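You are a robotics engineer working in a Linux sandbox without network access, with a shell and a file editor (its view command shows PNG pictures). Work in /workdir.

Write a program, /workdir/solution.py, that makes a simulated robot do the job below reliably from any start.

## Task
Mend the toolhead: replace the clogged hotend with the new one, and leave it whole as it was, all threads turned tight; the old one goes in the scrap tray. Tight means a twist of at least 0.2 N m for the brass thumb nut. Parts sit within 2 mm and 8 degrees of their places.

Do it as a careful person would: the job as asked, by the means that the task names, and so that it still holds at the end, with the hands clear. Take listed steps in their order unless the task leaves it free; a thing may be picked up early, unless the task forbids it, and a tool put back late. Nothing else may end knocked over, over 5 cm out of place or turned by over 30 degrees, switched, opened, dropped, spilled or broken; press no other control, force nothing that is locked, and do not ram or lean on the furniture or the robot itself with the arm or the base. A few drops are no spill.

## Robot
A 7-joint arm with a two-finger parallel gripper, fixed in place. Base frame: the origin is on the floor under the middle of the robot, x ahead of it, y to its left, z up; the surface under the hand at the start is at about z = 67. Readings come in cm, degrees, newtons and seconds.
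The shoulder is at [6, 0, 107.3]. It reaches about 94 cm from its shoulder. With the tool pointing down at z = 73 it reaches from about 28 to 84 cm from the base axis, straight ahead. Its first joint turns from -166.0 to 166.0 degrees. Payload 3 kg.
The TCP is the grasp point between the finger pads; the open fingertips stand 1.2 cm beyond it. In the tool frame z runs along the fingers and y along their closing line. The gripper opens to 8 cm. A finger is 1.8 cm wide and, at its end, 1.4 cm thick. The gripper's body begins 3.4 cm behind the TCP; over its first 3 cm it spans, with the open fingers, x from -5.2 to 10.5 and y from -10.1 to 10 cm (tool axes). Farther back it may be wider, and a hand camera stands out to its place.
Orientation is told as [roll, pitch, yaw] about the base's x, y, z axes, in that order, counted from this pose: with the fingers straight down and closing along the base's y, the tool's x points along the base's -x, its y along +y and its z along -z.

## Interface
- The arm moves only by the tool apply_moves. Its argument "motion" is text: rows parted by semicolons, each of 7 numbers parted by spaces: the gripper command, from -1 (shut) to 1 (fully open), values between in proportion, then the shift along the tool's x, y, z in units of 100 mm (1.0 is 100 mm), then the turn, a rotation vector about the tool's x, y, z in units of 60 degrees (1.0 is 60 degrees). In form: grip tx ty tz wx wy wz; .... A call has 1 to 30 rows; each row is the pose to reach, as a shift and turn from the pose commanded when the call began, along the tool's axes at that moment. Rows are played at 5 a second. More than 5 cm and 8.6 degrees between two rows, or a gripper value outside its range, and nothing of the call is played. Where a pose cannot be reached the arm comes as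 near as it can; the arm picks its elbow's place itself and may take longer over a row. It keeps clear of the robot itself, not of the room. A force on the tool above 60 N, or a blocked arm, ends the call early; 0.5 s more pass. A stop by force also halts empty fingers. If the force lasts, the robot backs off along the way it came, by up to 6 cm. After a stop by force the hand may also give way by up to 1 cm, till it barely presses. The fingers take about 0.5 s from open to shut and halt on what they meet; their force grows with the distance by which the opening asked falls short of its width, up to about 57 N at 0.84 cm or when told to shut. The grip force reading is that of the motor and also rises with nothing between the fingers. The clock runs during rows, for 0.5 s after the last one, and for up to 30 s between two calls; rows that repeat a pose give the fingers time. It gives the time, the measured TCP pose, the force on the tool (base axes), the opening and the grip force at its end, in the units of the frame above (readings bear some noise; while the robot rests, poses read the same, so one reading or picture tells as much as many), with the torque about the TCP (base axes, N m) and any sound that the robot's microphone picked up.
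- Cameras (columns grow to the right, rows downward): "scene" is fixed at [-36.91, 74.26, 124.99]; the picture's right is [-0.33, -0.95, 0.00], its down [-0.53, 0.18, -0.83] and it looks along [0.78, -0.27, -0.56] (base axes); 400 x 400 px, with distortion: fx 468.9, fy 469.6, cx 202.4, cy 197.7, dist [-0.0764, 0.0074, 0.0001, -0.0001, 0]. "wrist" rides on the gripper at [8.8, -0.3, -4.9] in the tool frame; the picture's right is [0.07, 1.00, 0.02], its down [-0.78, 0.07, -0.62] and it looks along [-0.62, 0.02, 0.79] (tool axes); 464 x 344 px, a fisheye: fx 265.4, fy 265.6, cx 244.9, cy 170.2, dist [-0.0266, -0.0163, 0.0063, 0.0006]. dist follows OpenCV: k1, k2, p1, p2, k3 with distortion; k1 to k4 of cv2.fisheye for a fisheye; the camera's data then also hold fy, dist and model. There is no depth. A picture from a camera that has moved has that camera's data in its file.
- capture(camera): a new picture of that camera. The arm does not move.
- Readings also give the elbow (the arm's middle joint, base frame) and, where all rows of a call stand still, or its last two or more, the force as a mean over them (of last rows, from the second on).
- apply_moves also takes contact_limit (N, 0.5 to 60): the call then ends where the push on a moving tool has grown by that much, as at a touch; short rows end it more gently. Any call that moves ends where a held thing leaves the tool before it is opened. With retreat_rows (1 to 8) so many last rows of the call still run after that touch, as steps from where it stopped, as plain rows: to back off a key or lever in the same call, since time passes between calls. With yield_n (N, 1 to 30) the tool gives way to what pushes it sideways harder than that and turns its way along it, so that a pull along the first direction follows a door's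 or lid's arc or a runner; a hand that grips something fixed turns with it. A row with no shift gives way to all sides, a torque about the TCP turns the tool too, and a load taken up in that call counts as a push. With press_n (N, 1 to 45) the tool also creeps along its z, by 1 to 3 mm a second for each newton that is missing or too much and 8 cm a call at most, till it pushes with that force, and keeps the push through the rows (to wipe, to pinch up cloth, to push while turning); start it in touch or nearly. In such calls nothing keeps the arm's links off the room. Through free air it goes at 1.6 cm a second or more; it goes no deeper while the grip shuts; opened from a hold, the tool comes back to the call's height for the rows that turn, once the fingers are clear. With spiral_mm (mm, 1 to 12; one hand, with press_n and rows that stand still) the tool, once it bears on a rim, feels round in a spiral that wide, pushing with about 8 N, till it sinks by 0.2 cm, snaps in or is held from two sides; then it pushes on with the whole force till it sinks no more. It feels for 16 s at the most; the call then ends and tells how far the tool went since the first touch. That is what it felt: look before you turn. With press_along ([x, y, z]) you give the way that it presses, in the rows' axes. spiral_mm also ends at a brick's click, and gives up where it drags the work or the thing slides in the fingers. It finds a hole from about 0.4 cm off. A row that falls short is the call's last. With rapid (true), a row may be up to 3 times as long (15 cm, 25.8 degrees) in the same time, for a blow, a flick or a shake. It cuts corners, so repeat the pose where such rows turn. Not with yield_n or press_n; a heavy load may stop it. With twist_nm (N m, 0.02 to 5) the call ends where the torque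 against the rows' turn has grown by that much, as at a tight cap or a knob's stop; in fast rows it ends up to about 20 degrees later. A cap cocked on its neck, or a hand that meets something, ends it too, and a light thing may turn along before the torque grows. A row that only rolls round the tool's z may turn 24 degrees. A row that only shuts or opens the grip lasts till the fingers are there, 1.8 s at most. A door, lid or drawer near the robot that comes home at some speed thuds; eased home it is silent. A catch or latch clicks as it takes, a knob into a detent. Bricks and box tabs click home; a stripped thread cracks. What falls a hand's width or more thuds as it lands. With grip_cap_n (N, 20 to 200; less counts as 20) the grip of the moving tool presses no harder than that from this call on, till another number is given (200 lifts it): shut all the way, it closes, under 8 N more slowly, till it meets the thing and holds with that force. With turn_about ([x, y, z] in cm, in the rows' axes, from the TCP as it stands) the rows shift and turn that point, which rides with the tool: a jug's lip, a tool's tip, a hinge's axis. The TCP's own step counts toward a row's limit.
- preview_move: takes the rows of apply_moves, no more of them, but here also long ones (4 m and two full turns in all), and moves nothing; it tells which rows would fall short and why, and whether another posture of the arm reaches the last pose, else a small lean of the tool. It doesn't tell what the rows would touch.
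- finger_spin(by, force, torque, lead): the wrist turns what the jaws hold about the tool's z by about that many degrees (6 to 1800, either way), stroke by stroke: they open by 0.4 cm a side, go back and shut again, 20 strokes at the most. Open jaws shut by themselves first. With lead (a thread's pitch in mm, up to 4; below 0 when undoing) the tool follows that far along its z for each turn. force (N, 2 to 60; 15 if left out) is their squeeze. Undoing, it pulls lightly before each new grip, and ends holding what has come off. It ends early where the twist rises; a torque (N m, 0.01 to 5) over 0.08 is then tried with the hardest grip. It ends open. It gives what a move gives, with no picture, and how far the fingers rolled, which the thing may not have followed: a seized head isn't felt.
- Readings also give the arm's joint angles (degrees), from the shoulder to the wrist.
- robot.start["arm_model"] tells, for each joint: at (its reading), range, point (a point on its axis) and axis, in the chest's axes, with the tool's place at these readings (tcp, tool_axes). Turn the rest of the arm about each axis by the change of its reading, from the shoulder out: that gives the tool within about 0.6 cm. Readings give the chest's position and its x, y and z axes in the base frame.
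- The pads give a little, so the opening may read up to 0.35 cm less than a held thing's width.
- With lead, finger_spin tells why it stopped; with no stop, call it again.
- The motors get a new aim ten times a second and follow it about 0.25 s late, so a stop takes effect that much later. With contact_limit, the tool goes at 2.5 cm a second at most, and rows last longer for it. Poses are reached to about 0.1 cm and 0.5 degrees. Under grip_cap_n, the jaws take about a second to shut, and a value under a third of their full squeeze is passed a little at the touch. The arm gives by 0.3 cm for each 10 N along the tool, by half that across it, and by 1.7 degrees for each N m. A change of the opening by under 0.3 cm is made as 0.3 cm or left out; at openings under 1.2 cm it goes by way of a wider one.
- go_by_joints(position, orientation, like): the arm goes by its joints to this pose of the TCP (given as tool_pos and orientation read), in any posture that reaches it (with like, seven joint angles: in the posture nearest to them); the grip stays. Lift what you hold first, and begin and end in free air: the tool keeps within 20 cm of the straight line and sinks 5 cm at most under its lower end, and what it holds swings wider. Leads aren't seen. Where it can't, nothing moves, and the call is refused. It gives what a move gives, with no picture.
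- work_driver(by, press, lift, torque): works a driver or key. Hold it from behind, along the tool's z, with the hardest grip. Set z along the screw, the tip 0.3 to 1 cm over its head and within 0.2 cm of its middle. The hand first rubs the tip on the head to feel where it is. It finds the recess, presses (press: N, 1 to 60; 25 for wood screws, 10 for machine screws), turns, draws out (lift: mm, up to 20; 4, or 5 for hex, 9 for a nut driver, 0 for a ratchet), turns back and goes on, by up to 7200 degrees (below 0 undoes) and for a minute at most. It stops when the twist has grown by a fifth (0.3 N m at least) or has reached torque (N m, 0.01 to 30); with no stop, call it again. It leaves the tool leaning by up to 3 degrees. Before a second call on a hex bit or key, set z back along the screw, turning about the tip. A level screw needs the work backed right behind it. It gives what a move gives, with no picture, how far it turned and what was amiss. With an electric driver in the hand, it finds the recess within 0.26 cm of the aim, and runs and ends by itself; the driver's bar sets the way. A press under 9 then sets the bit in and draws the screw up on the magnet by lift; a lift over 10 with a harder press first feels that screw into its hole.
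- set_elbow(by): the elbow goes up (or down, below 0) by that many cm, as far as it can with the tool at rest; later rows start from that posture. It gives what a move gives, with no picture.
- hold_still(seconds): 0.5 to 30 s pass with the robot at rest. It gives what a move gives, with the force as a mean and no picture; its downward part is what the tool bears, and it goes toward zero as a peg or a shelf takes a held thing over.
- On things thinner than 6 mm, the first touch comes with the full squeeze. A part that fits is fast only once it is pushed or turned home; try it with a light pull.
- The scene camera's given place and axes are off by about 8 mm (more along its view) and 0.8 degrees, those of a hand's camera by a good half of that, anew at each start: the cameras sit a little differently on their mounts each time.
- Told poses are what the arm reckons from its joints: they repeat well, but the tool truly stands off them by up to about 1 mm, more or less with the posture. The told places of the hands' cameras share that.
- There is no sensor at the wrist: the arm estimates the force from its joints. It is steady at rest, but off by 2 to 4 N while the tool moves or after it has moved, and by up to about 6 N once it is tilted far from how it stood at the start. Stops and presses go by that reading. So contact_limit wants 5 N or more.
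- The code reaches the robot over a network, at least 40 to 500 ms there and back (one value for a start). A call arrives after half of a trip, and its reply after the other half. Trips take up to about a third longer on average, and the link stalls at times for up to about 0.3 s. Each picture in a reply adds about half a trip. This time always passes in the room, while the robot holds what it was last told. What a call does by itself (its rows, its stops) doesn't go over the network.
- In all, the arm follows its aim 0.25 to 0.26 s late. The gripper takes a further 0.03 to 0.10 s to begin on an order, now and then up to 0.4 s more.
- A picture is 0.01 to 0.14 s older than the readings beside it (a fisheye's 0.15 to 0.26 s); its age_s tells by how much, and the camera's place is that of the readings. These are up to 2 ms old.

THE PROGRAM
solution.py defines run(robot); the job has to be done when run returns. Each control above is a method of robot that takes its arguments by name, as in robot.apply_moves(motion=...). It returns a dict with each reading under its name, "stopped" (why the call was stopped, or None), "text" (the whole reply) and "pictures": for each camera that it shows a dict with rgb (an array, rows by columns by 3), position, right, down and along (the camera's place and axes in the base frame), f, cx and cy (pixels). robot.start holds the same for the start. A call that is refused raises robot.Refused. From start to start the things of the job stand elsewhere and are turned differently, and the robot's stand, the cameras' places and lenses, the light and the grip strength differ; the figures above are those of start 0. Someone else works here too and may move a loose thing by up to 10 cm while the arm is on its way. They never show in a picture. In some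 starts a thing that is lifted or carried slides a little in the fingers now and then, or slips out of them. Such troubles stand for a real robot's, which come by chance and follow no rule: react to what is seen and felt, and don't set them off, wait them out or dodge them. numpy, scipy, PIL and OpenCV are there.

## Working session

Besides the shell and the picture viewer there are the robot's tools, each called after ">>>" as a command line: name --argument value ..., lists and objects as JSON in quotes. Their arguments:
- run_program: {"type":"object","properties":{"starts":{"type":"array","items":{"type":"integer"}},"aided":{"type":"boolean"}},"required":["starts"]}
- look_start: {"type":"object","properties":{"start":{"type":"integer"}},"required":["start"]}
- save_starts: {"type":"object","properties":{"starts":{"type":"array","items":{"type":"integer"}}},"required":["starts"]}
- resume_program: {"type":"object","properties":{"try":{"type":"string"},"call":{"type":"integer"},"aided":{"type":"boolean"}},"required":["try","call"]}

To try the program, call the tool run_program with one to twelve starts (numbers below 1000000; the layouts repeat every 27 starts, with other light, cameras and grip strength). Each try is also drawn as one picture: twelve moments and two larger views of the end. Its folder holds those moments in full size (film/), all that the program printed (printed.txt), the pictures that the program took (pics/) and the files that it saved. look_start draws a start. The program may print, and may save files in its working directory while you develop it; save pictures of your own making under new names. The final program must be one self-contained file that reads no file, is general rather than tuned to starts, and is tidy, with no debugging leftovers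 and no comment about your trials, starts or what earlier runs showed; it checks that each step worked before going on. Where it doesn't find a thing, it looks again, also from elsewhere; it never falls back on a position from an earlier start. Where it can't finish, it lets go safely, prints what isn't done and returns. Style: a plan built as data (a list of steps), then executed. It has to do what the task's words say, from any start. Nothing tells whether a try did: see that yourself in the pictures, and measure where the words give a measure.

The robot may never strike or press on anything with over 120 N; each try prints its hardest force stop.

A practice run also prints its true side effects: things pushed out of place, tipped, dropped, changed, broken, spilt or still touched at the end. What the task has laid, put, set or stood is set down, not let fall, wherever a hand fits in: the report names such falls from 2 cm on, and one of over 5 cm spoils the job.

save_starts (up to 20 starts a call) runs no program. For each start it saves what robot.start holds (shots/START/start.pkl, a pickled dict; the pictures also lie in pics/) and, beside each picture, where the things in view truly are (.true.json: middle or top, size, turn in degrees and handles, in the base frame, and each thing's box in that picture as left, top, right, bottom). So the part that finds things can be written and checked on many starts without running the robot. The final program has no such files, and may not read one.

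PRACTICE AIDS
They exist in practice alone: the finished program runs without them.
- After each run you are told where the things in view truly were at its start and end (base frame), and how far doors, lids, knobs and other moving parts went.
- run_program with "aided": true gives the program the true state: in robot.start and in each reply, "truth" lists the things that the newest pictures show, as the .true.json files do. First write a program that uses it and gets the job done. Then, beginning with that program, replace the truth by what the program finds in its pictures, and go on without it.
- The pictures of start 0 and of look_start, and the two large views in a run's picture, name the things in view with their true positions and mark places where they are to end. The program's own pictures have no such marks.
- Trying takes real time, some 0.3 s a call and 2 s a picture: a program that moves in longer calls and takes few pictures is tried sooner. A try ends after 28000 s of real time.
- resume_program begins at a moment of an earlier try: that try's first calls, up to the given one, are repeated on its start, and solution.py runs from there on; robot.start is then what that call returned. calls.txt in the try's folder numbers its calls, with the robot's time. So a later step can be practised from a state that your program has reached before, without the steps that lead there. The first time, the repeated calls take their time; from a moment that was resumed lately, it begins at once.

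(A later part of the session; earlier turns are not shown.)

```bash
cd /workdir && cat src/45_parts.py src/47_scene.py
```

```text
# ---------------------------------------------------------------- the loose things

class Part:
    """A loose thing, and where it was last seen. Each kind tells how it is found and held."""

    solids = []             # its design
    marks = []              # the paints by which it is spotted,
    mark = (0, 0, 0)        # their middle
    area = (0, 0)           # and the least and most that can be seen of them (square cm)
    rests = [turn()]        # the ways in which it can lie
    yaws = range(0, 360, 15)
    holds = []              # (point between the pads, width there, fingertips' reach past it)
    spins, rolls, leans = (0, 180), (0,), (0,)  # how the hand may stand to it; 0 is square
    entry = 0.0             # how deep it enters its seat,
    sway = 0.0              # how far it is wiggled to find the way in,
    leeway = 0.14           # and how far off it may then seem to sit
    nudges = [(0, 0), (0, 0), (0.06, 0), (-0.06, 0), (0, 0.06), (0, -0.06), (0.12, 0), (-0.12, 0)]

    def __init__(self, name, size, seat=None, parking=(-12, -6)):
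        self.name, self.size, self.seat, self.parking = name, size, seat, parking
        self.shape = Shape(self.solids, size)
        self.pose = None

    def righted(self, pose):
        """Of the poses (in the toolhead's frame) that look alike, the one nearest to how the part is used."""
        return pose

    def gripped(self, grip):
        """Likewise for a pose in the tool's frame."""
        return grip

    def settled(self, pose):
        """A measured pose, rid of a slight tilt in which the part would not stay."""
        return pose

    def grips(self):
        """The ways to hold it: (drawback, its pose in the tool's frame, its width there)."""
        for (index, (point, width, reach)), spin, roll, lean in itertools.product(
                enumerate(self.holds), self.spins, self.rolls, self.leans):
            tool = (shift(*self.size * np.array(point)) @ turn(x=roll) @ turn(z=spin) @ DOWN
                    @ turn(y=lean) @ shift(z=self.size * reach - TIP))
            yield 25 * index + abs(roll) + abs(lean), inv(tool), self.size * width

    def is_square(self, grip):
        """Whether it can be fitted from this pose in the tool's frame."""
        point = apply(grip, self.size * np.array(self.holds[0][0]))
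        return (abs(grip[1, 2]) < 0.1 and abs(grip[0, 2]) < 0.2 and grip[2, 2] < 0 and grip[0, 0] < -0.9
                and abs(point[0]) < 0.5 and TIP - 1.2 < point[2] < TIP)


class Nut(Part):
    solids, marks, mark, area = NUT, ["brass", "knurl"], (0, 0, 1.2), (1.2, 9)
    rests = [turn(), turn(y=60), turn(y=90), turn(y=180)]
    holds = [((0, 0, 1.31), 2.3, 0.5)]
    spins, leans = range(0, 360, 30), range(-180, 180, 10)

    def righted(self, pose):
        return pose @ turn(z=heading(pose[2]))

    def gripped(self, grip):
        return grip @ turn(z=heading(grip[1]) - 90)


class Shroud(Part):
    solids, marks, mark, area = SHROUD, ["orange"], (0, 3.9, PLATE_TOP), (4, 45)
    holds = [((0, 0, 1.0), 3.76, 0.35)]
    spins = (0, 90, 180, 270)
    entry = STUD_TOP - POST_TOP

    def righted(self, pose):
        return pose if pose[0, 0] > 0 else pose @ turn(z=180)


class Hotend(Part):
    solids, marks, mark, area = hotend("blue", "steel", "brass"), ["blue"], (-2.15, 0, 0), (0.8, 9)
    holds = [((x, 0, 0), 2.05, 0.7) for x in (0, -0.7, 0.7, -2.2)] + [((2.4, 0, 0), 1.45, 0.6)]
    rolls, leans = (0, -5, 5, -10, 10, -18, 18, -30, 30, -45, 45), (0, -12, 12, -24, 24, -36, 36, 46)
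    entry, sway, leeway = 1.2, 0.16, 0.25
    nudges = [(0, 0), (0, 0), (-0.12, 0), (0.12, 0), (0, 0.1), (0, -0.1)]

    def righted(self, pose):
        return max((pose @ turn(x=roll) for roll in range(0, 360, 90)), key=lambda same: same[2, 2])

    def settled(self, pose):
        roll = wrap(4 * heading(pose[2, 2:0:-1])) / 4
        return pose @ turn(x=-roll) if abs(roll) < 12 else pose


class CloggedHotend(Hotend):
    solids, marks, mark, area = hotend("burnt", "burnt", "burnt"), ["burnt", "hole"], (-0.4, 0, 0), (3, 40)


class Tray(Part):
    marks, mark, area, yaws = ["red"], (0, 0, 1.3), (35, 200), range(0, 180, 10)

    def __init__(self, name, measures):
        self.solids = tray(*measures)
        super().__init__(name, 1.0)


# ---------------------------------------------------------------- the workplace

CELL, MAP_REACH = 0.25, 42.0
SKY = 2000.0  # the height from which the maps are drawn


class Scene:
    """What is known of the workplace. Its maps lie in the toolhead's frame."""

    def __init__(self, head, size, palette):
        self.head, self.size, self.palette = head, size, palette
        self.mount = Shape(MOUNT, size)
        cradle = shift(*size * CRADLE)
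        nuts = [Nut(name, size, shift(0, size * side * STUD_Y, size * (POST_TOP + PLATE_TOP)), (-9, 9 * side))
                for name, side in zip(("right nut", "left nut"), SIDES)]
        mounted = [*nuts, Shroud("shroud", size, shift(z=size * POST_TOP), (-10, 0)),
                   CloggedHotend("clogged hotend", size, cradle)]
        for part in mounted:
            part.pose = head @ part.seat
        self.parts = {part.name: part for part in [*mounted, Hotend("new hotend", size, cradle)]}
        x, y = np.mgrid[-MAP_REACH:MAP_REACH:CELL, -MAP_REACH:MAP_REACH:CELL]
        self.cells = np.stack([x, y, 0 * x], -1)
        self.bare = np.zeros(x.shape, bool)  # where the bench has been seen free of other things
        self.clutter = np.zeros(x.shape)     # how high the other things may stand

    @property
    def bench(self):
        return self.head[2, 3]

    def bodies(self, but=None):
        return [(self.mount, self.head)] + [(part.shape, part.pose) for part in self.parts.values()
                                            if part is not but and part.pose is not None]

    def read(self, chart, points):
        """A map's values under the points."""
        cells = np.rint((apply(inv(self.head), points)[..., :2] + MAP_REACH) / CELL).astype(int)
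        return chart[tuple(np.moveaxis(np.clip(cells, 0, len(chart) - 1), -1, 0))]

    def heights(self, but=None, margin=0.0):
        """A map of how high things stand above the bench, each widened by the margin."""
        sky = self.head[:3, 3] + SKY * UP
        rays = apply(self.head, self.cells.reshape(-1, 3)) - sky
        known = SKY * (1 - cast(self.bodies(but), sky, rays)[0]).reshape(self.bare.shape)
        return ndimage.maximum_filter(np.maximum(known, self.clutter), 2 * round(margin / CELL) + 1)

    def sink(self, heights, points):
        """How deep the deepest of the points lies under a map of heights."""
        return (self.read(heights, points) + self.bench - points[..., 2]).max(-1)

    def map_bench(self, views):
        """Maps the bare bench, low clutter, and the leaflets that slope up behind the toolhead."""
        seen, bare, shaded, paper = np.zeros((4, *self.bare.shape), bool)
        for view in views:
            pixels = view.project(apply(self.head, self.cells))
            shown = view.covers(pixels)
            shown[shown] = np.isinf(view.paints(self.bodies(), pixels[shown])[0])
            seen |= shown
            for chart, paints in ((bare, ["bench"]), (shaded, ["burnt", "brass"]), (paper, ["paper", "white"])):
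                chart[shown] |= self.palette.shows(view.colours(pixels[shown]), paints)
        low = ndimage.binary_opening(seen & ~bare & ~shaded, np.ones((5, 5)))
        self.clutter[:] = 0
        low &= ~ndimage.binary_propagation(low & (self.heights(margin=1.0) > 0), mask=low)
        sheet = ndimage.binary_opening(paper & ~bare & (self.cells[..., 0] > 8), np.ones((4, 10)))
        slope = 1.5 * CELL * np.cumsum(np.maximum.accumulate(sheet, 0), 0)
        self.clutter = np.maximum(0.8 * low, np.minimum(ndimage.grey_closing(slope, (1, 40)), 30))
        self.bare = ndimage.binary_closing(bare, np.ones((5, 5)))

    def free_place(self, part):
        """The free place on the bench that is nearest to where the part is best kept, or None."""
        room = CELL * ndimage.distance_transform_edt(self.bare & (self.heights(but=part) <= 0))
        places = self.cells[::4, ::4].reshape(-1, 3)
        places = places[np.argsort(norm(places[:, :2] - part.parking, axis=1))[:900]]
        free = self.read(room, apply(self.head, places[:, None] + part.shape.skin[::3])).min(1) > 2.6
        return self.head @ shift(*places[free][0]) if free.any() else None

    def refine(self, part, views, start, known=True):
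        """The part's pose near where it is known or guessed to be, and how sure it is; sure is
        above 1. For a guess, its colours have to stand out from the surroundings."""
        scene = self.bodies(but=part)
        play, reaches = ((0.3, 4.0), (8, 5, 3, 2)) if known else ((0.5, 12.0), (10, 7, 5, 3, 2))

        def build(x):
            return [(part.shape, shift(*x[:3]) @ start @ turn(*x[3:]))]

        x, confirmed = fit(views, build, np.repeat(play, 3), reaches, scene, spacing=2.0)
        pose = part.settled(build(x)[0][1])
        support = self.palette.support(views[-1], part.shape, [pose], scene)[0]
        log("refine", part.name, len(views), x, confirmed, support)  #dev
        return pose, min(confirmed / 0.25, known + support / 0.5)

    def note(self, part, pose):
        """Takes down a measured pose; a part that is seen in its seat has no play to speak of."""
        seated = part.seat is not None and np.allclose(pose, self.head @ part.seat, atol=0.35)
        part.pose = self.head @ part.seat if seated else pose

    def confirm(self, part, views):
        """Whether the part is still about where it was; its pose is brought up to date."""
        pose, sure = self.refine(part, views, part.pose)
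        if sure > 1:
            self.note(part, pose)
        return sure > 1

    def buried(self, part, pose):
        """Whether the part, in this pose, would lie in or under other things."""
        sky, points = self.head[:3, 3] + SKY * UP, apply(pose, part.shape.skin[::3])
        cover = SKY * (1 - cast(self.bodies(but=part), sky, points - sky)[0])
        return np.mean(np.maximum(cover, self.bench - points[:, 2]) > 0.6) > 0.2

    def guesses(self, part, view):
        """Likely poses of the part, from the patches of its colour in a view."""
        scene, camera = self.bodies(but=part), view.pose[:3, 3]
        mark, scored = part.size * np.array(part.mark), []
        for patch in self.palette.blobs(view, part.marks)[:12]:
            ray = view.rays(patch.mean(0))
            place = view.on_level(patch.mean(0), self.bench + 1)
            area = len(patch) * (norm(place - camera) / view.focal[0]) ** 2
            if not part.area[0] < area < part.area[1] or self.read(self.clutter, place) > 2:
                continue
            if norm(place - self.head[:3, 3]) > MAP_REACH:
                continue
            ground = max(self.bench, camera[2] + ray[2] * cast(scene, camera, ray[None])[0][0])
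            poses = []
            for floor, rest in itertools.product({self.bench, ground}, part.rests):
                lying = rest @ shift(*-mark)
                place = view.on_level(patch.mean(0), floor - apply(lying, part.shape.skin)[:, 2].min())
                poses += [shift(*place) @ turn(z=yaw) @ lying for yaw in part.yaws]
            scored += zip(self.palette.support(view, part.shape, poses, scene), poses)
        scored.sort(key=lambda pair: -pair[0])
        return itertools.islice((pose for score, pose in scored if score > 0 and not self.buried(part, pose)), 4)

    def locate(self, part, views):
        """Whether the part is found in the last view; the earlier ones help to place it."""
        found = [self.refine(part, views, guess, known=False) for guess in self.guesses(part, views[-1])]
        found = [(self.head @ part.righted(inv(self.head) @ pose), sure)
                 for pose, sure in found if sure > 1 and not self.buried(part, pose)]
        if part.pose is not None:
            pose, sure = self.refine(part, views, part.pose)
            found += [(pose, 1.2 * sure)] if sure > 1 else []
        if found:
            self.note(part, max(found, key=lambda pair: pair[1])[0])
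        return bool(found)

    def in_hand(self, part, view, tool, grip):
        """The held part's pose in the tool's frame, near grip, or None if it isn't made out."""
        scene = self.bodies(but=part)
        slides = [shift(x, 0, z) @ turn(y=pitch) @ grip for x in np.linspace(-1, 1, 9)
                  for z in np.linspace(-0.75, 0.75, 7) for pitch in (-20, 0, 20)]
        gains = self.palette.support(view, part.shape, [tool @ slide for slide in [grip] + slides], scene)
        found = []
        for start, favour in ((grip, 1.15), (slides[np.argmax(gains[1:])], 1.0)):
            def build(x):
                return [(part.shape, tool @ shift(*x[:3]) @ turn(*x[3:]) @ start)]

            x, confirmed = fit([view], build, [0.15, 0.04, 0.1, 1, 3, 1], (10, 6, 4, 2, 2), scene, 1.5)
            log("in_hand", part.name, x, confirmed, gains[0], gains.max())  #dev
            found.append((favour * confirmed, inv(tool) @ build(x)[0][1]))
        confirmed, grip = max(found, key=lambda pair: pair[0])
        return grip if confirmed > 0.3 else None

    def measure_tray(self, view):
        """Whether the view shows the scrap tray, a red box of some 10 cm; it is added to the parts."""
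        for patch in self.palette.blobs(view, ["red"])[:4]:
            rim = view.on_level(patch, self.bench + 2.6)
            middle, sides, yaw = cv2.minAreaRect(np.float32(rim[:, :2]))
            if not (7 < min(sides) and max(sides) < 18):
                continue
            start = shift(*middle, self.bench) @ turn(z=yaw)
            shape = Shape(tray(*sides, 2.6))

            def build(x):
                return [(shape, start @ shift(x[0], x[1]) @ turn(z=x[2]) @ np.diag([*1 + x[3:], 1]))]

            x, confirmed = fit([view], build, [1, 1, 5, 0.1, 0.1, 0.05], (8, 5, 3, 2), self.bodies())
            log("tray", sides, x, confirmed)  #dev
            if confirmed > 0.6:
                part = Tray("scrap tray", np.array([*sides, 2.6]) * (1 + x[3:]))
                part.pose = start @ shift(x[0], x[1]) @ turn(z=x[2])
                self.parts[part.name] = part
                return True
        return False

    def head_in(self, view):
        """The toolhead's pose as this view has it, which cancels the arm's error in this posture."""
        def build(x):
            return [(self.mount, self.head @ shift(*x[:3]) @ turn(*x[3:]))]

        x, confirmed = fit([view], build, [0.1] * 3 + [0.15] * 3, (6, 4, 2, 2), self.bodies()[1:], 2.0)
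        log("head_in", x, confirmed)  #dev
        return build(x)[0][1] if confirmed > 0.3 else self.head
```

```bash
cd /workdir && cat src/50_arm.py src/60_handler.py
```

```text
# ---------------------------------------------------------------- the arm

SHOULDER = np.array([6.0, 0.0, 107.3])
WRIST_MIDDLE, WRIST_PLAY = -45.0, 140.0  # the last joint's range, less a margin
HARD, LIGHT = 200, 22                    # limits of the grip's force (N)
MAST_FREE = 98.0                         # up to this bearing the forearm is clear of the stand's mast
OVER_THE_MAST = [(170, 48, 4, 0), (170, 48, 40, -45), (170, 31, 79, -95), (70, 31, 79, -95)]


class Setback(Exception):
    """A step has not worked, and may be tried again."""


def upright(point, yaw, lean=0.0, roll=0.0):
    """A tool pose with the fingers down. The camera looks along yaw; a lean raises it."""
    return shift(*point) @ turn(z=yaw) @ DOWN @ turn(x=roll) @ turn(y=lean)


def yaw_and_tilt(tool):
    """A tool pose's turn about the vertical, and its tilt as a rotation vector."""
    rotation = Rotation.from_matrix((tool @ DOWN)[:3, :3])
    yaw = 2 * np.degrees(np.arctan2(*rotation.as_quat()[2:]))
    return yaw, (Rotation.from_euler("z", -yaw, degrees=True) * rotation).as_rotvec(degrees=True)


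def wrist_angle(tool, near=WRIST_MIDDLE):
    """About where the last joint stands in a tool pose."""
    return near + wrap(heading(tool[:3, 3] - SHOULDER) - yaw_and_tilt(tool)[0] - near)


def outstretched(tool):
    """Whether a tool pose takes the wrist too far from the shoulder."""
    outward, fingers = (tool[:3, 3] - SHOULDER) * [1, 1, 0], tool[:3, 2]
    wrist = tool[:3, 3] - 20.7 * fingers - 8.8 * unit(outward - fingers * (fingers @ outward))
    return norm(wrist - SHOULDER) > 70.4


def comfortable(tool):
    """Whether the arm reaches a tool pose well within its joints' ranges."""
    outward = unit((tool[:3, 3] - SHOULDER) * [1, 1, 0])
    return (tool[2, 2] < -0.65 and tool[:3, 2] @ outward > -0.42 and not outstretched(tool)
            and abs(wrist_angle(tool) - WRIST_MIDDLE) < WRIST_PLAY)


def within_reach(tool, pivot):
    """The tool pose, leant about a point by as much as the arm needs to get there."""
    axis = unit(np.cross(pivot - SHOULDER, UP))
    poses = [shift(*pivot) @ turn(*angle * axis) @ shift(*-pivot) @ tool for angle in range(0, 30, 2)]
    return next((pose for pose in poses if not outstretched(pose)), poses[-1])


class Arm:
    """Moves the hand by poses in the base frame, and keeps the latest readings."""

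    def __init__(self, robot):
        self.robot, self.reading = robot, robot.start
        self.aim = self.pose                     # the pose last commanded
        self.opening = self.reading["grip_width"]  # the opening last commanded
        self.eye = np.eye(4)                     # the camera's true pose against its told one

    @property
    def pose(self):
        return tool_pose(self.reading)

    def look(self):
        self.reading = self.robot.hold_still(seconds=0.5)
        picture = self.robot.capture(camera="wrist")["pictures"]["wrist"]
        keep(picture, self)  #dev
        return View(picture, hand(self.pose, self.reading["grip_width"]), self.eye)

    def play(self, rows, **options):
        """Plays rows of (opening, shift, turn) in cm and degrees; tells whether all were played."""
        rows = np.array(rows, float)
        scaled = rows / [4, 10, 10, 10, 60, 60, 60] - [1, 0, 0, 0, 0, 0, 0]
        scaled[:, 0] = np.clip(scaled[:, 0], -1, 1)
        motion = "; ".join(" ".join(f"{value:.5f}" for value in row) for row in scaled)
        self.reading = self.robot.apply_moves(motion=motion, **options)
        self.opening = rows[-1, 0]
        self.aim = self.aim @ shift(*rows[-1, 1:4]) @ turn(*rows[-1, 4:])
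        off = inv(self.aim) @ self.pose
        played = not self.reading["stopped"] and norm(off[:3, 3]) < 0.8 and np.trace(off) > 3.995
        if not played:
            self.aim = self.pose
        return played

    def open(self, opening, force=HARD):
        """Sends the fingers to an opening, and gives the one at which they halt."""
        self.play([(opening, 0, 0, 0, 0, 0, 0)], grip_cap_n=force)
        return self.reading["grip_width"]

    def line(self, goal, pace):
        """Poses, a row apart, to the goal; the hand turns the way that its last joint allows."""
        (yaw, tilt), (_, last_tilt) = yaw_and_tilt(self.aim), yaw_and_tilt(goal)
        here, way = self.aim[:3, 3], goal[:3, 3] - self.aim[:3, 3]
        swing = (wrap(heading(goal[:3, 3] - SHOULDER) - heading(here - SHOULDER))
                 + wrist_angle(self.aim, self.reading["joint angles"][6]) - wrist_angle(goal))
        count = int(max(norm(way) / pace, np.hypot(swing, norm(last_tilt - tilt)) / 7.5)) + 1
        return [shift(*here + part * way) @ turn(z=yaw + part * swing)
                @ turn(*tilt + part * (last_tilt - tilt)) @ DOWN for part in np.linspace(0, 1, count + 1)]

    def follow(self, poses, pace, **options):
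        """Goes through the poses at up to pace cm a row; tells whether it has arrived."""
        path = [self.aim]
        for pose in poses:
            way = pose[:3, 3] - path[-1][:3, 3]
            count = int(norm(way) / pace / 1.2) + 1
            path += [shift(*way * (step / count - 1)) @ pose for step in range(1, count + 1)]
        for first in range(1, len(path), 30):
            steps = [inv(self.aim) @ pose for pose in path[first:first + 30]]
            rows = [(self.opening, *step[:3, 3], *Rotation.from_matrix(step[:3, :3]).as_rotvec(degrees=True))
                    for step in steps]
            if not self.play(rows, **options):
                return False
        return True

    def move(self, goal, pace=3.5, **options):
        return self.follow(self.line(goal, pace)[1:], pace, **options)

    def feel(self, goal, pace=0.3, limit=6.0):
        """Moves gently to the goal, or till it touches something; tells whether it has arrived."""
        for _ in range(3):
            before = self.pose[:3, 3]
            if self.move(goal, pace, contact_limit=limit):
                return True
            if norm(self.pose[:3, 3] - before) < 0.1:
                break
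        return False

    def approach(self, goal, heights):
        """Comes down over the goal by these heights, and learns meanwhile by how much the arm
        falls beside its aim. Gives the aim that makes up for it."""
        aim = goal
        for height in heights:
            if self.feel(shift(z=height) @ aim):
                aim = shift(*0.8 * (goal - self.pose)[:2, 3]) @ aim
        return aim

    def wiggle(self, goal, sway):
        """Sinks slowly to the goal, swaying along the tool's x, or till it meets something."""
        rise = (self.aim - goal)[2, 3]
        self.follow([shift(z=rise * (1 - row / 28)) @ goal @ shift(x=sway * np.sin(row * np.pi / 4))
                     for row in range(1, 29)], 1.0, contact_limit=7)

    def swing(self, bearing, reach, height, lean):
        """Goes by the joints, elbow up, to a place that is counted from the shoulder."""
        tool = upright(SHOULDER + apply(turn(z=bearing), [reach, 0, height]), bearing, lean)
        angles = Rotation.from_matrix((tool @ DOWN)[:3, :3]).as_euler("xyz", degrees=True)
        self.reading = self.robot.go_by_joints(position=tool[:3, 3].tolist(), orientation=angles.tolist(),
                                               like=[float(bearing), 0, 0, 110, 0, 60, 0])
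        self.aim = self.pose

    def swing_round(self, *place):
        """Likewise, but over the stand's mast if the arm is behind it."""
        try:
            self.swing(*place)
        except self.robot.Refused:
            if heading(self.aim[:3, 3] - SHOULDER) < MAST_FREE:
                raise
            for stop in [*OVER_THE_MAST, place]:
                self.swing(*stop)


# ---------------------------------------------------------------- handling things

SQUEEZE = 0.9      # how far under a thing's width the fingers are sent to carry it
LEANS = (-28, 48)  # how far the hand can lean with its fingertips on the bench

# Where the toolhead is looked for: degrees round from where the hand starts, and cm from the shoulder.
SCAN = [(swing + offset, reach) for reach, offset in ((57, 0), (64, -12), (46, -6))
        for swing in (0, -24, 24, -48, 48, -72, 72)]
# Places to look from, in the toolhead's frame: x, y, z, yaw and lean of the hand.
MEASURING_VIEWS = [(0, 0, 17, 0, 0), (1, -1, 11, -50, 0), (0, 0, 12, 0, -15), (2, 0, 10, 0, 0),
                   (0, 0, 12, 0, 20), (0, 1, 11, 70, 0), (-1, 0, 11, 140, 0)]
SURVEY_VIEWS = [(-1, 10, 24, 0, 0), (-5, 8, 24, 0, 20), (-5, -10, 24, 0, 20), (-1, -12, 24, 0, 0)]
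SEARCH_VIEWS = [(2, -4, 16, 90, 10), (0, 0, 18, 160, 10), (2, 6, 16, -50, 10), (0, -20, 20, 60, 10)]


class Handler:
    """Finds, takes, carries and sets down the parts."""

    def __init__(self, robot):
        self.arm = Arm(robot)
        self.home = self.arm.pose[:3, 3]
        self.scene = None
        self.held, self.grip, self.width = None, None, 0.0  # grip: its pose in the tool's frame
        self.missed = []  # the tool poses of grips that have failed

    def hull(self, opening):
        """Points on the hand and on what it holds, in the tool's frame."""
        bodies = hand(np.eye(4), opening) + [(CAMERA, np.eye(4))]
        if self.held:
            bodies.append((self.held.shape, self.grip))
        return np.vstack([apply(pose, shape.skin) for shape, pose in bodies])

    def check_hold(self):
        """Keeps track of the held part, and notices when it has left the fingers."""
        part, reading = self.held, self.arm.reading
        if not part:
            return
        part.pose = self.arm.pose @ self.grip
        if "left the tool" in str(reading["stopped"]) or reading["grip_width"] < self.width - 0.4:
            self.width = self.arm.open(0.0)
            if self.width < 0.25:
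                self.held = None
                raise Setback(f"the {part.name} has slipped out of the fingers")

    def travel(self, goal, opening=None):
        """Goes to the goal, or stops above it, rising no more than it takes to clear everything.
        Empty fingers go to the opening once they are clear."""
        pace, opening = (2.0, self.arm.opening) if self.held else (3.5, opening)
        heights = self.scene.heights(but=self.held, margin=0.75)
        hull = np.vstack([self.hull(opening), self.hull(self.arm.reading["grip_width"])])
        path = np.array(self.arm.line(goal, pace))
        needed = path[:, 2, 3] + [self.scene.sink(heights, apply(pose, hull)) + 0.7 for pose in path]
        needed = ndimage.maximum_filter1d(needed, 3)
        arch = np.minimum(np.maximum.accumulate(needed), np.maximum.accumulate(needed[::-1])[::-1])
        path[:, 2, 3] = np.maximum(path[:, 2, 3], arch)
        arrived = (path[0] - self.arm.aim)[2, 3] < 0.3 or self.arm.follow(path[:1], pace)
        if arrived:
            self.arm.opening = opening
            arrived = self.arm.follow(path, pace)
        self.check_hold()
        if not arrived:
            self.arm.move(shift(z=2) @ self.arm.aim)
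            raise Setback("the arm has not got where it was sent")

    def look_from(self, x, y, z, yaw, lean):
        head = self.scene.head
        self.travel(within_reach(head @ upright((x, y, z), yaw, lean), apply(head, (x, y, 0))), 8.0)
        return self.arm.look()

    def look_at(self, part, yaw=0):
        x, y, _ = apply(inv(self.scene.head), part.pose[:3, 3]) + apply(turn(z=yaw), [1.5, 0, 0])
        return self.look_from(x, y, 6 + part.shape.radius, yaw, 0)

    def find(self, part):
        """Looks for the part where it was, then all over the bench; a new place is checked closely
        from two sides. Gives the views that show it."""
        before = part.pose
        views = itertools.chain([] if before is None else [self.look_at(part)],
                                (self.look_from(*place) for place in SURVEY_VIEWS + SEARCH_VIEWS))
        for view in views:
            if not self.scene.locate(part, [view]):
                continue
            truth(part)  #dev
            if before is not None and np.allclose(part.pose, before, atol=0.25):
                return [view]
            close = []
            for yaw in (60, 0):
                close.append(self.look_at(part, yaw))
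                if not self.scene.locate(part, close):
                    close.pop()
            truth(part)  #dev
            if close:
                return close
        part.pose = None
        raise Setback(f"the {part.name} is nowhere to be seen")

    def choose_grip(self, part):
        """The best grip that leaves the hand clear: the part's pose in it, its width, the opening."""
        heights, options = self.scene.heights(but=part, margin=CELL), []
        hulls = {}
        for drawback, grip, width in part.grips():
            tool = part.pose @ inv(grip)
            if not comfortable(tool):
                continue
            drawback += 0.02 * abs(wrist_angle(tool)) + 100 * (not part.is_square(part.gripped(grip)))
            drawback += 60 * sum(np.allclose(tool, missed, atol=0.3) for missed in self.missed)
            for gap, short in itertools.product((1.2, 0.6), (0, 0.2, 0.4, 0.6)):
                if width + gap not in hulls:
                    hulls[width + gap] = self.hull(width + gap)
                sink = self.scene.sink(heights, apply(tool @ shift(z=-short), hulls[width + gap])) + 0.1
                cost = drawback + 60 * short - 20 * gap + 2000 * max(sink, 0)
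                options.append((cost, sink, shift(z=short) @ grip, width, width + gap))
        cost, sink, *choice = min(options, key=lambda option: option[0], default=(0, 1))
        log("grip", part.name, cost, sink, choice)  #dev
        if sink > 0.5:
            raise Setback(f"there is no room for the fingers at the {part.name}")
        return choice

    def take(self, part):
        """Picks the part up from wherever it lies now."""
        if self.held is part:
            return
        views = self.find(part)
        grip, width, opening = self.choose_grip(part)
        self.travel(part.pose @ inv(grip) @ shift(z=-3.5), opening)
        if not self.scene.confirm(part, [*views, self.arm.look()]):
            raise Setback(f"the {part.name} is no longer where it was")
        truth(part)  #dev
        grip, width, opening = self.choose_grip(part)
        tool = part.pose @ inv(grip)
        self.travel(tool @ shift(z=-2.5), opening)
        self.arm.feel(tool @ shift(z=-2.0), 0.5)
        self.arm.feel(tool, 0.4)
        short = norm((self.arm.pose - tool)[:3, 3])
        if short > 0.35 or abs(self.arm.open(width - SQUEEZE, LIGHT) - width) > 0.45:
            self.missed.append(tool)
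            self.back_off(opening)
            raise Setback(f"the fingers have not got hold of the {part.name}")
        self.arm.open(width - SQUEEZE)
        self.hold(part)
        lifted = self.arm.feel(shift(z=1.6) @ self.arm.aim, 0.4, 15)
        self.check_hold()
        if not lifted:
            self.arm.feel(tool)
            self.let_go()
            raise Setback(f"the {part.name} is caught")

    def hold(self, part):
        self.held, self.width = part, self.arm.reading["grip_width"]
        self.grip = part.gripped(inv(self.arm.pose) @ part.pose)

    def check_grip(self, view):
        """Measures how the held part sits in the fingers, where it may have slid; tells whether
        it could be made out."""
        self.check_hold()
        grip = self.scene.in_hand(self.held, view, self.arm.pose, self.grip)
        if grip is not None:
            self.grip = self.held.gripped(grip)
            self.check_hold()  #dev
            truth(self.held)  #dev
        return grip is not None

    def back_off(self, opening):
        self.arm.open(opening, LIGHT)
        self.arm.move(self.arm.aim @ shift(z=-3.0), 1.5)

    def let_go(self):
        self.check_hold()
        self.held = None
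        self.back_off(self.width + 1.0)

    def set_down(self, place):
        """Lowers the held part onto the place, as upright as the hand allows, and lets go."""
        self.check_grip(self.arm.look())
        part, up = self.held, self.grip[:3, 2]
        lean = np.clip(np.degrees(np.arctan2(up[0], -up[2])), *LEANS)
        roll = np.clip(-np.degrees(np.arcsin(up[1])), -15, 15)
        heights, hull = self.scene.heights(but=part), self.hull(self.width + 1.0)
        options = []
        for yaw in range(0, 360, 10):
            tool = within_reach(place @ upright((0, 0, 0), yaw, lean, roll), place[:3, 3])
            lowest = apply(tool, hull)[:, 2].min()
            tool = shift(*(place - tool @ self.grip)[:2, 3], place[2, 3] - lowest) @ tool
            askew = angle_between((tool @ self.grip)[:3, 1], self.scene.head[:3, 1])
            sink = self.scene.sink(heights, apply(tool, hull))
            options.append((askew + 500 * max(sink, 0) + 1000 * (not comfortable(tool)), tool))
        tool = min(options, key=lambda option: option[0])[1]
        self.travel(shift(z=1.2) @ tool)
        self.arm.feel(shift(z=0.5) @ tool, 0.5)
        self.arm.feel(shift(z=-1.0) @ tool, 0.2)
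        self.check_hold()
        high = (self.arm.pose - tool)[2, 3]
        log("set_down", part.name, lean, roll, high)  #dev
        if not -0.8 < high < 0.8:
            self.arm.move(shift(z=2) @ self.arm.aim)
            return False
        self.let_go()
        return True

    def set_aside(self, part):
        """Puts the part on a free place of the bench."""
        self.take(part)
        place = self.scene.free_place(part)
        if place is None:
            raise Setback("there is no free place on the bench")
        if not self.set_down(place):
            self.scene.bare &= norm(apply(self.scene.head, self.scene.cells) - place[:3, 3], axis=-1) > 3
            raise Setback(f"something is in the way under the {part.name}")

    def take_square(self, part):
        """Gets the part into the grip in which it is fitted, by way of the bench if need be."""
        for _ in range(5):
            self.take(part)
            if self.check_grip(self.arm.look()) and part.is_square(self.grip):
                return
            self.set_aside(part)
        raise Setback(f"the {part.name} cannot be taken squarely")

    def insert(self, part, seat, depth, nudges, took=lambda: True):
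        """Lowers the part to a seat, given in the toolhead's frame, that it enters by depth.
        Where it stands on an edge instead, or took() denies, it is tried a little to the side."""
        self.take_square(part)
        above = shift(z=depth + 0.7) @ self.scene.head @ seat
        self.travel(above @ inv(self.grip))
        for nudge in nudges:
            self.arm.feel(above @ inv(self.grip), 0.5)
            view = self.arm.look()
            if not (self.check_grip(view) and part.is_square(self.grip)):
                break
            goal = self.scene.head_in(view) @ shift(*nudge) @ seat @ inv(self.grip)
            aim = self.arm.approach(goal, [depth + 0.45, depth + 0.2])
            if part.sway:
                self.arm.wiggle(shift(z=depth - 0.55) @ aim, part.sway)
            self.arm.feel(shift(z=-0.35) @ aim, 0.15, 7)
            self.check_hold()
            log("insert", part.name, nudge, (inv(self.scene.head) @ self.arm.pose - inv(self.scene.head) @ goal)[:3, 3])  #dev
            truth(part)  #dev
            if (self.arm.pose - goal)[2, 3] < 0.35 and took():
                return
            self.arm.feel(shift(z=(goal - self.arm.aim)[2, 3] + depth + 0.7) @ self.arm.aim, 0.5, 20)
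        self.set_aside(part)
        raise Setback(f"the {part.name} has not gone into its place")
```

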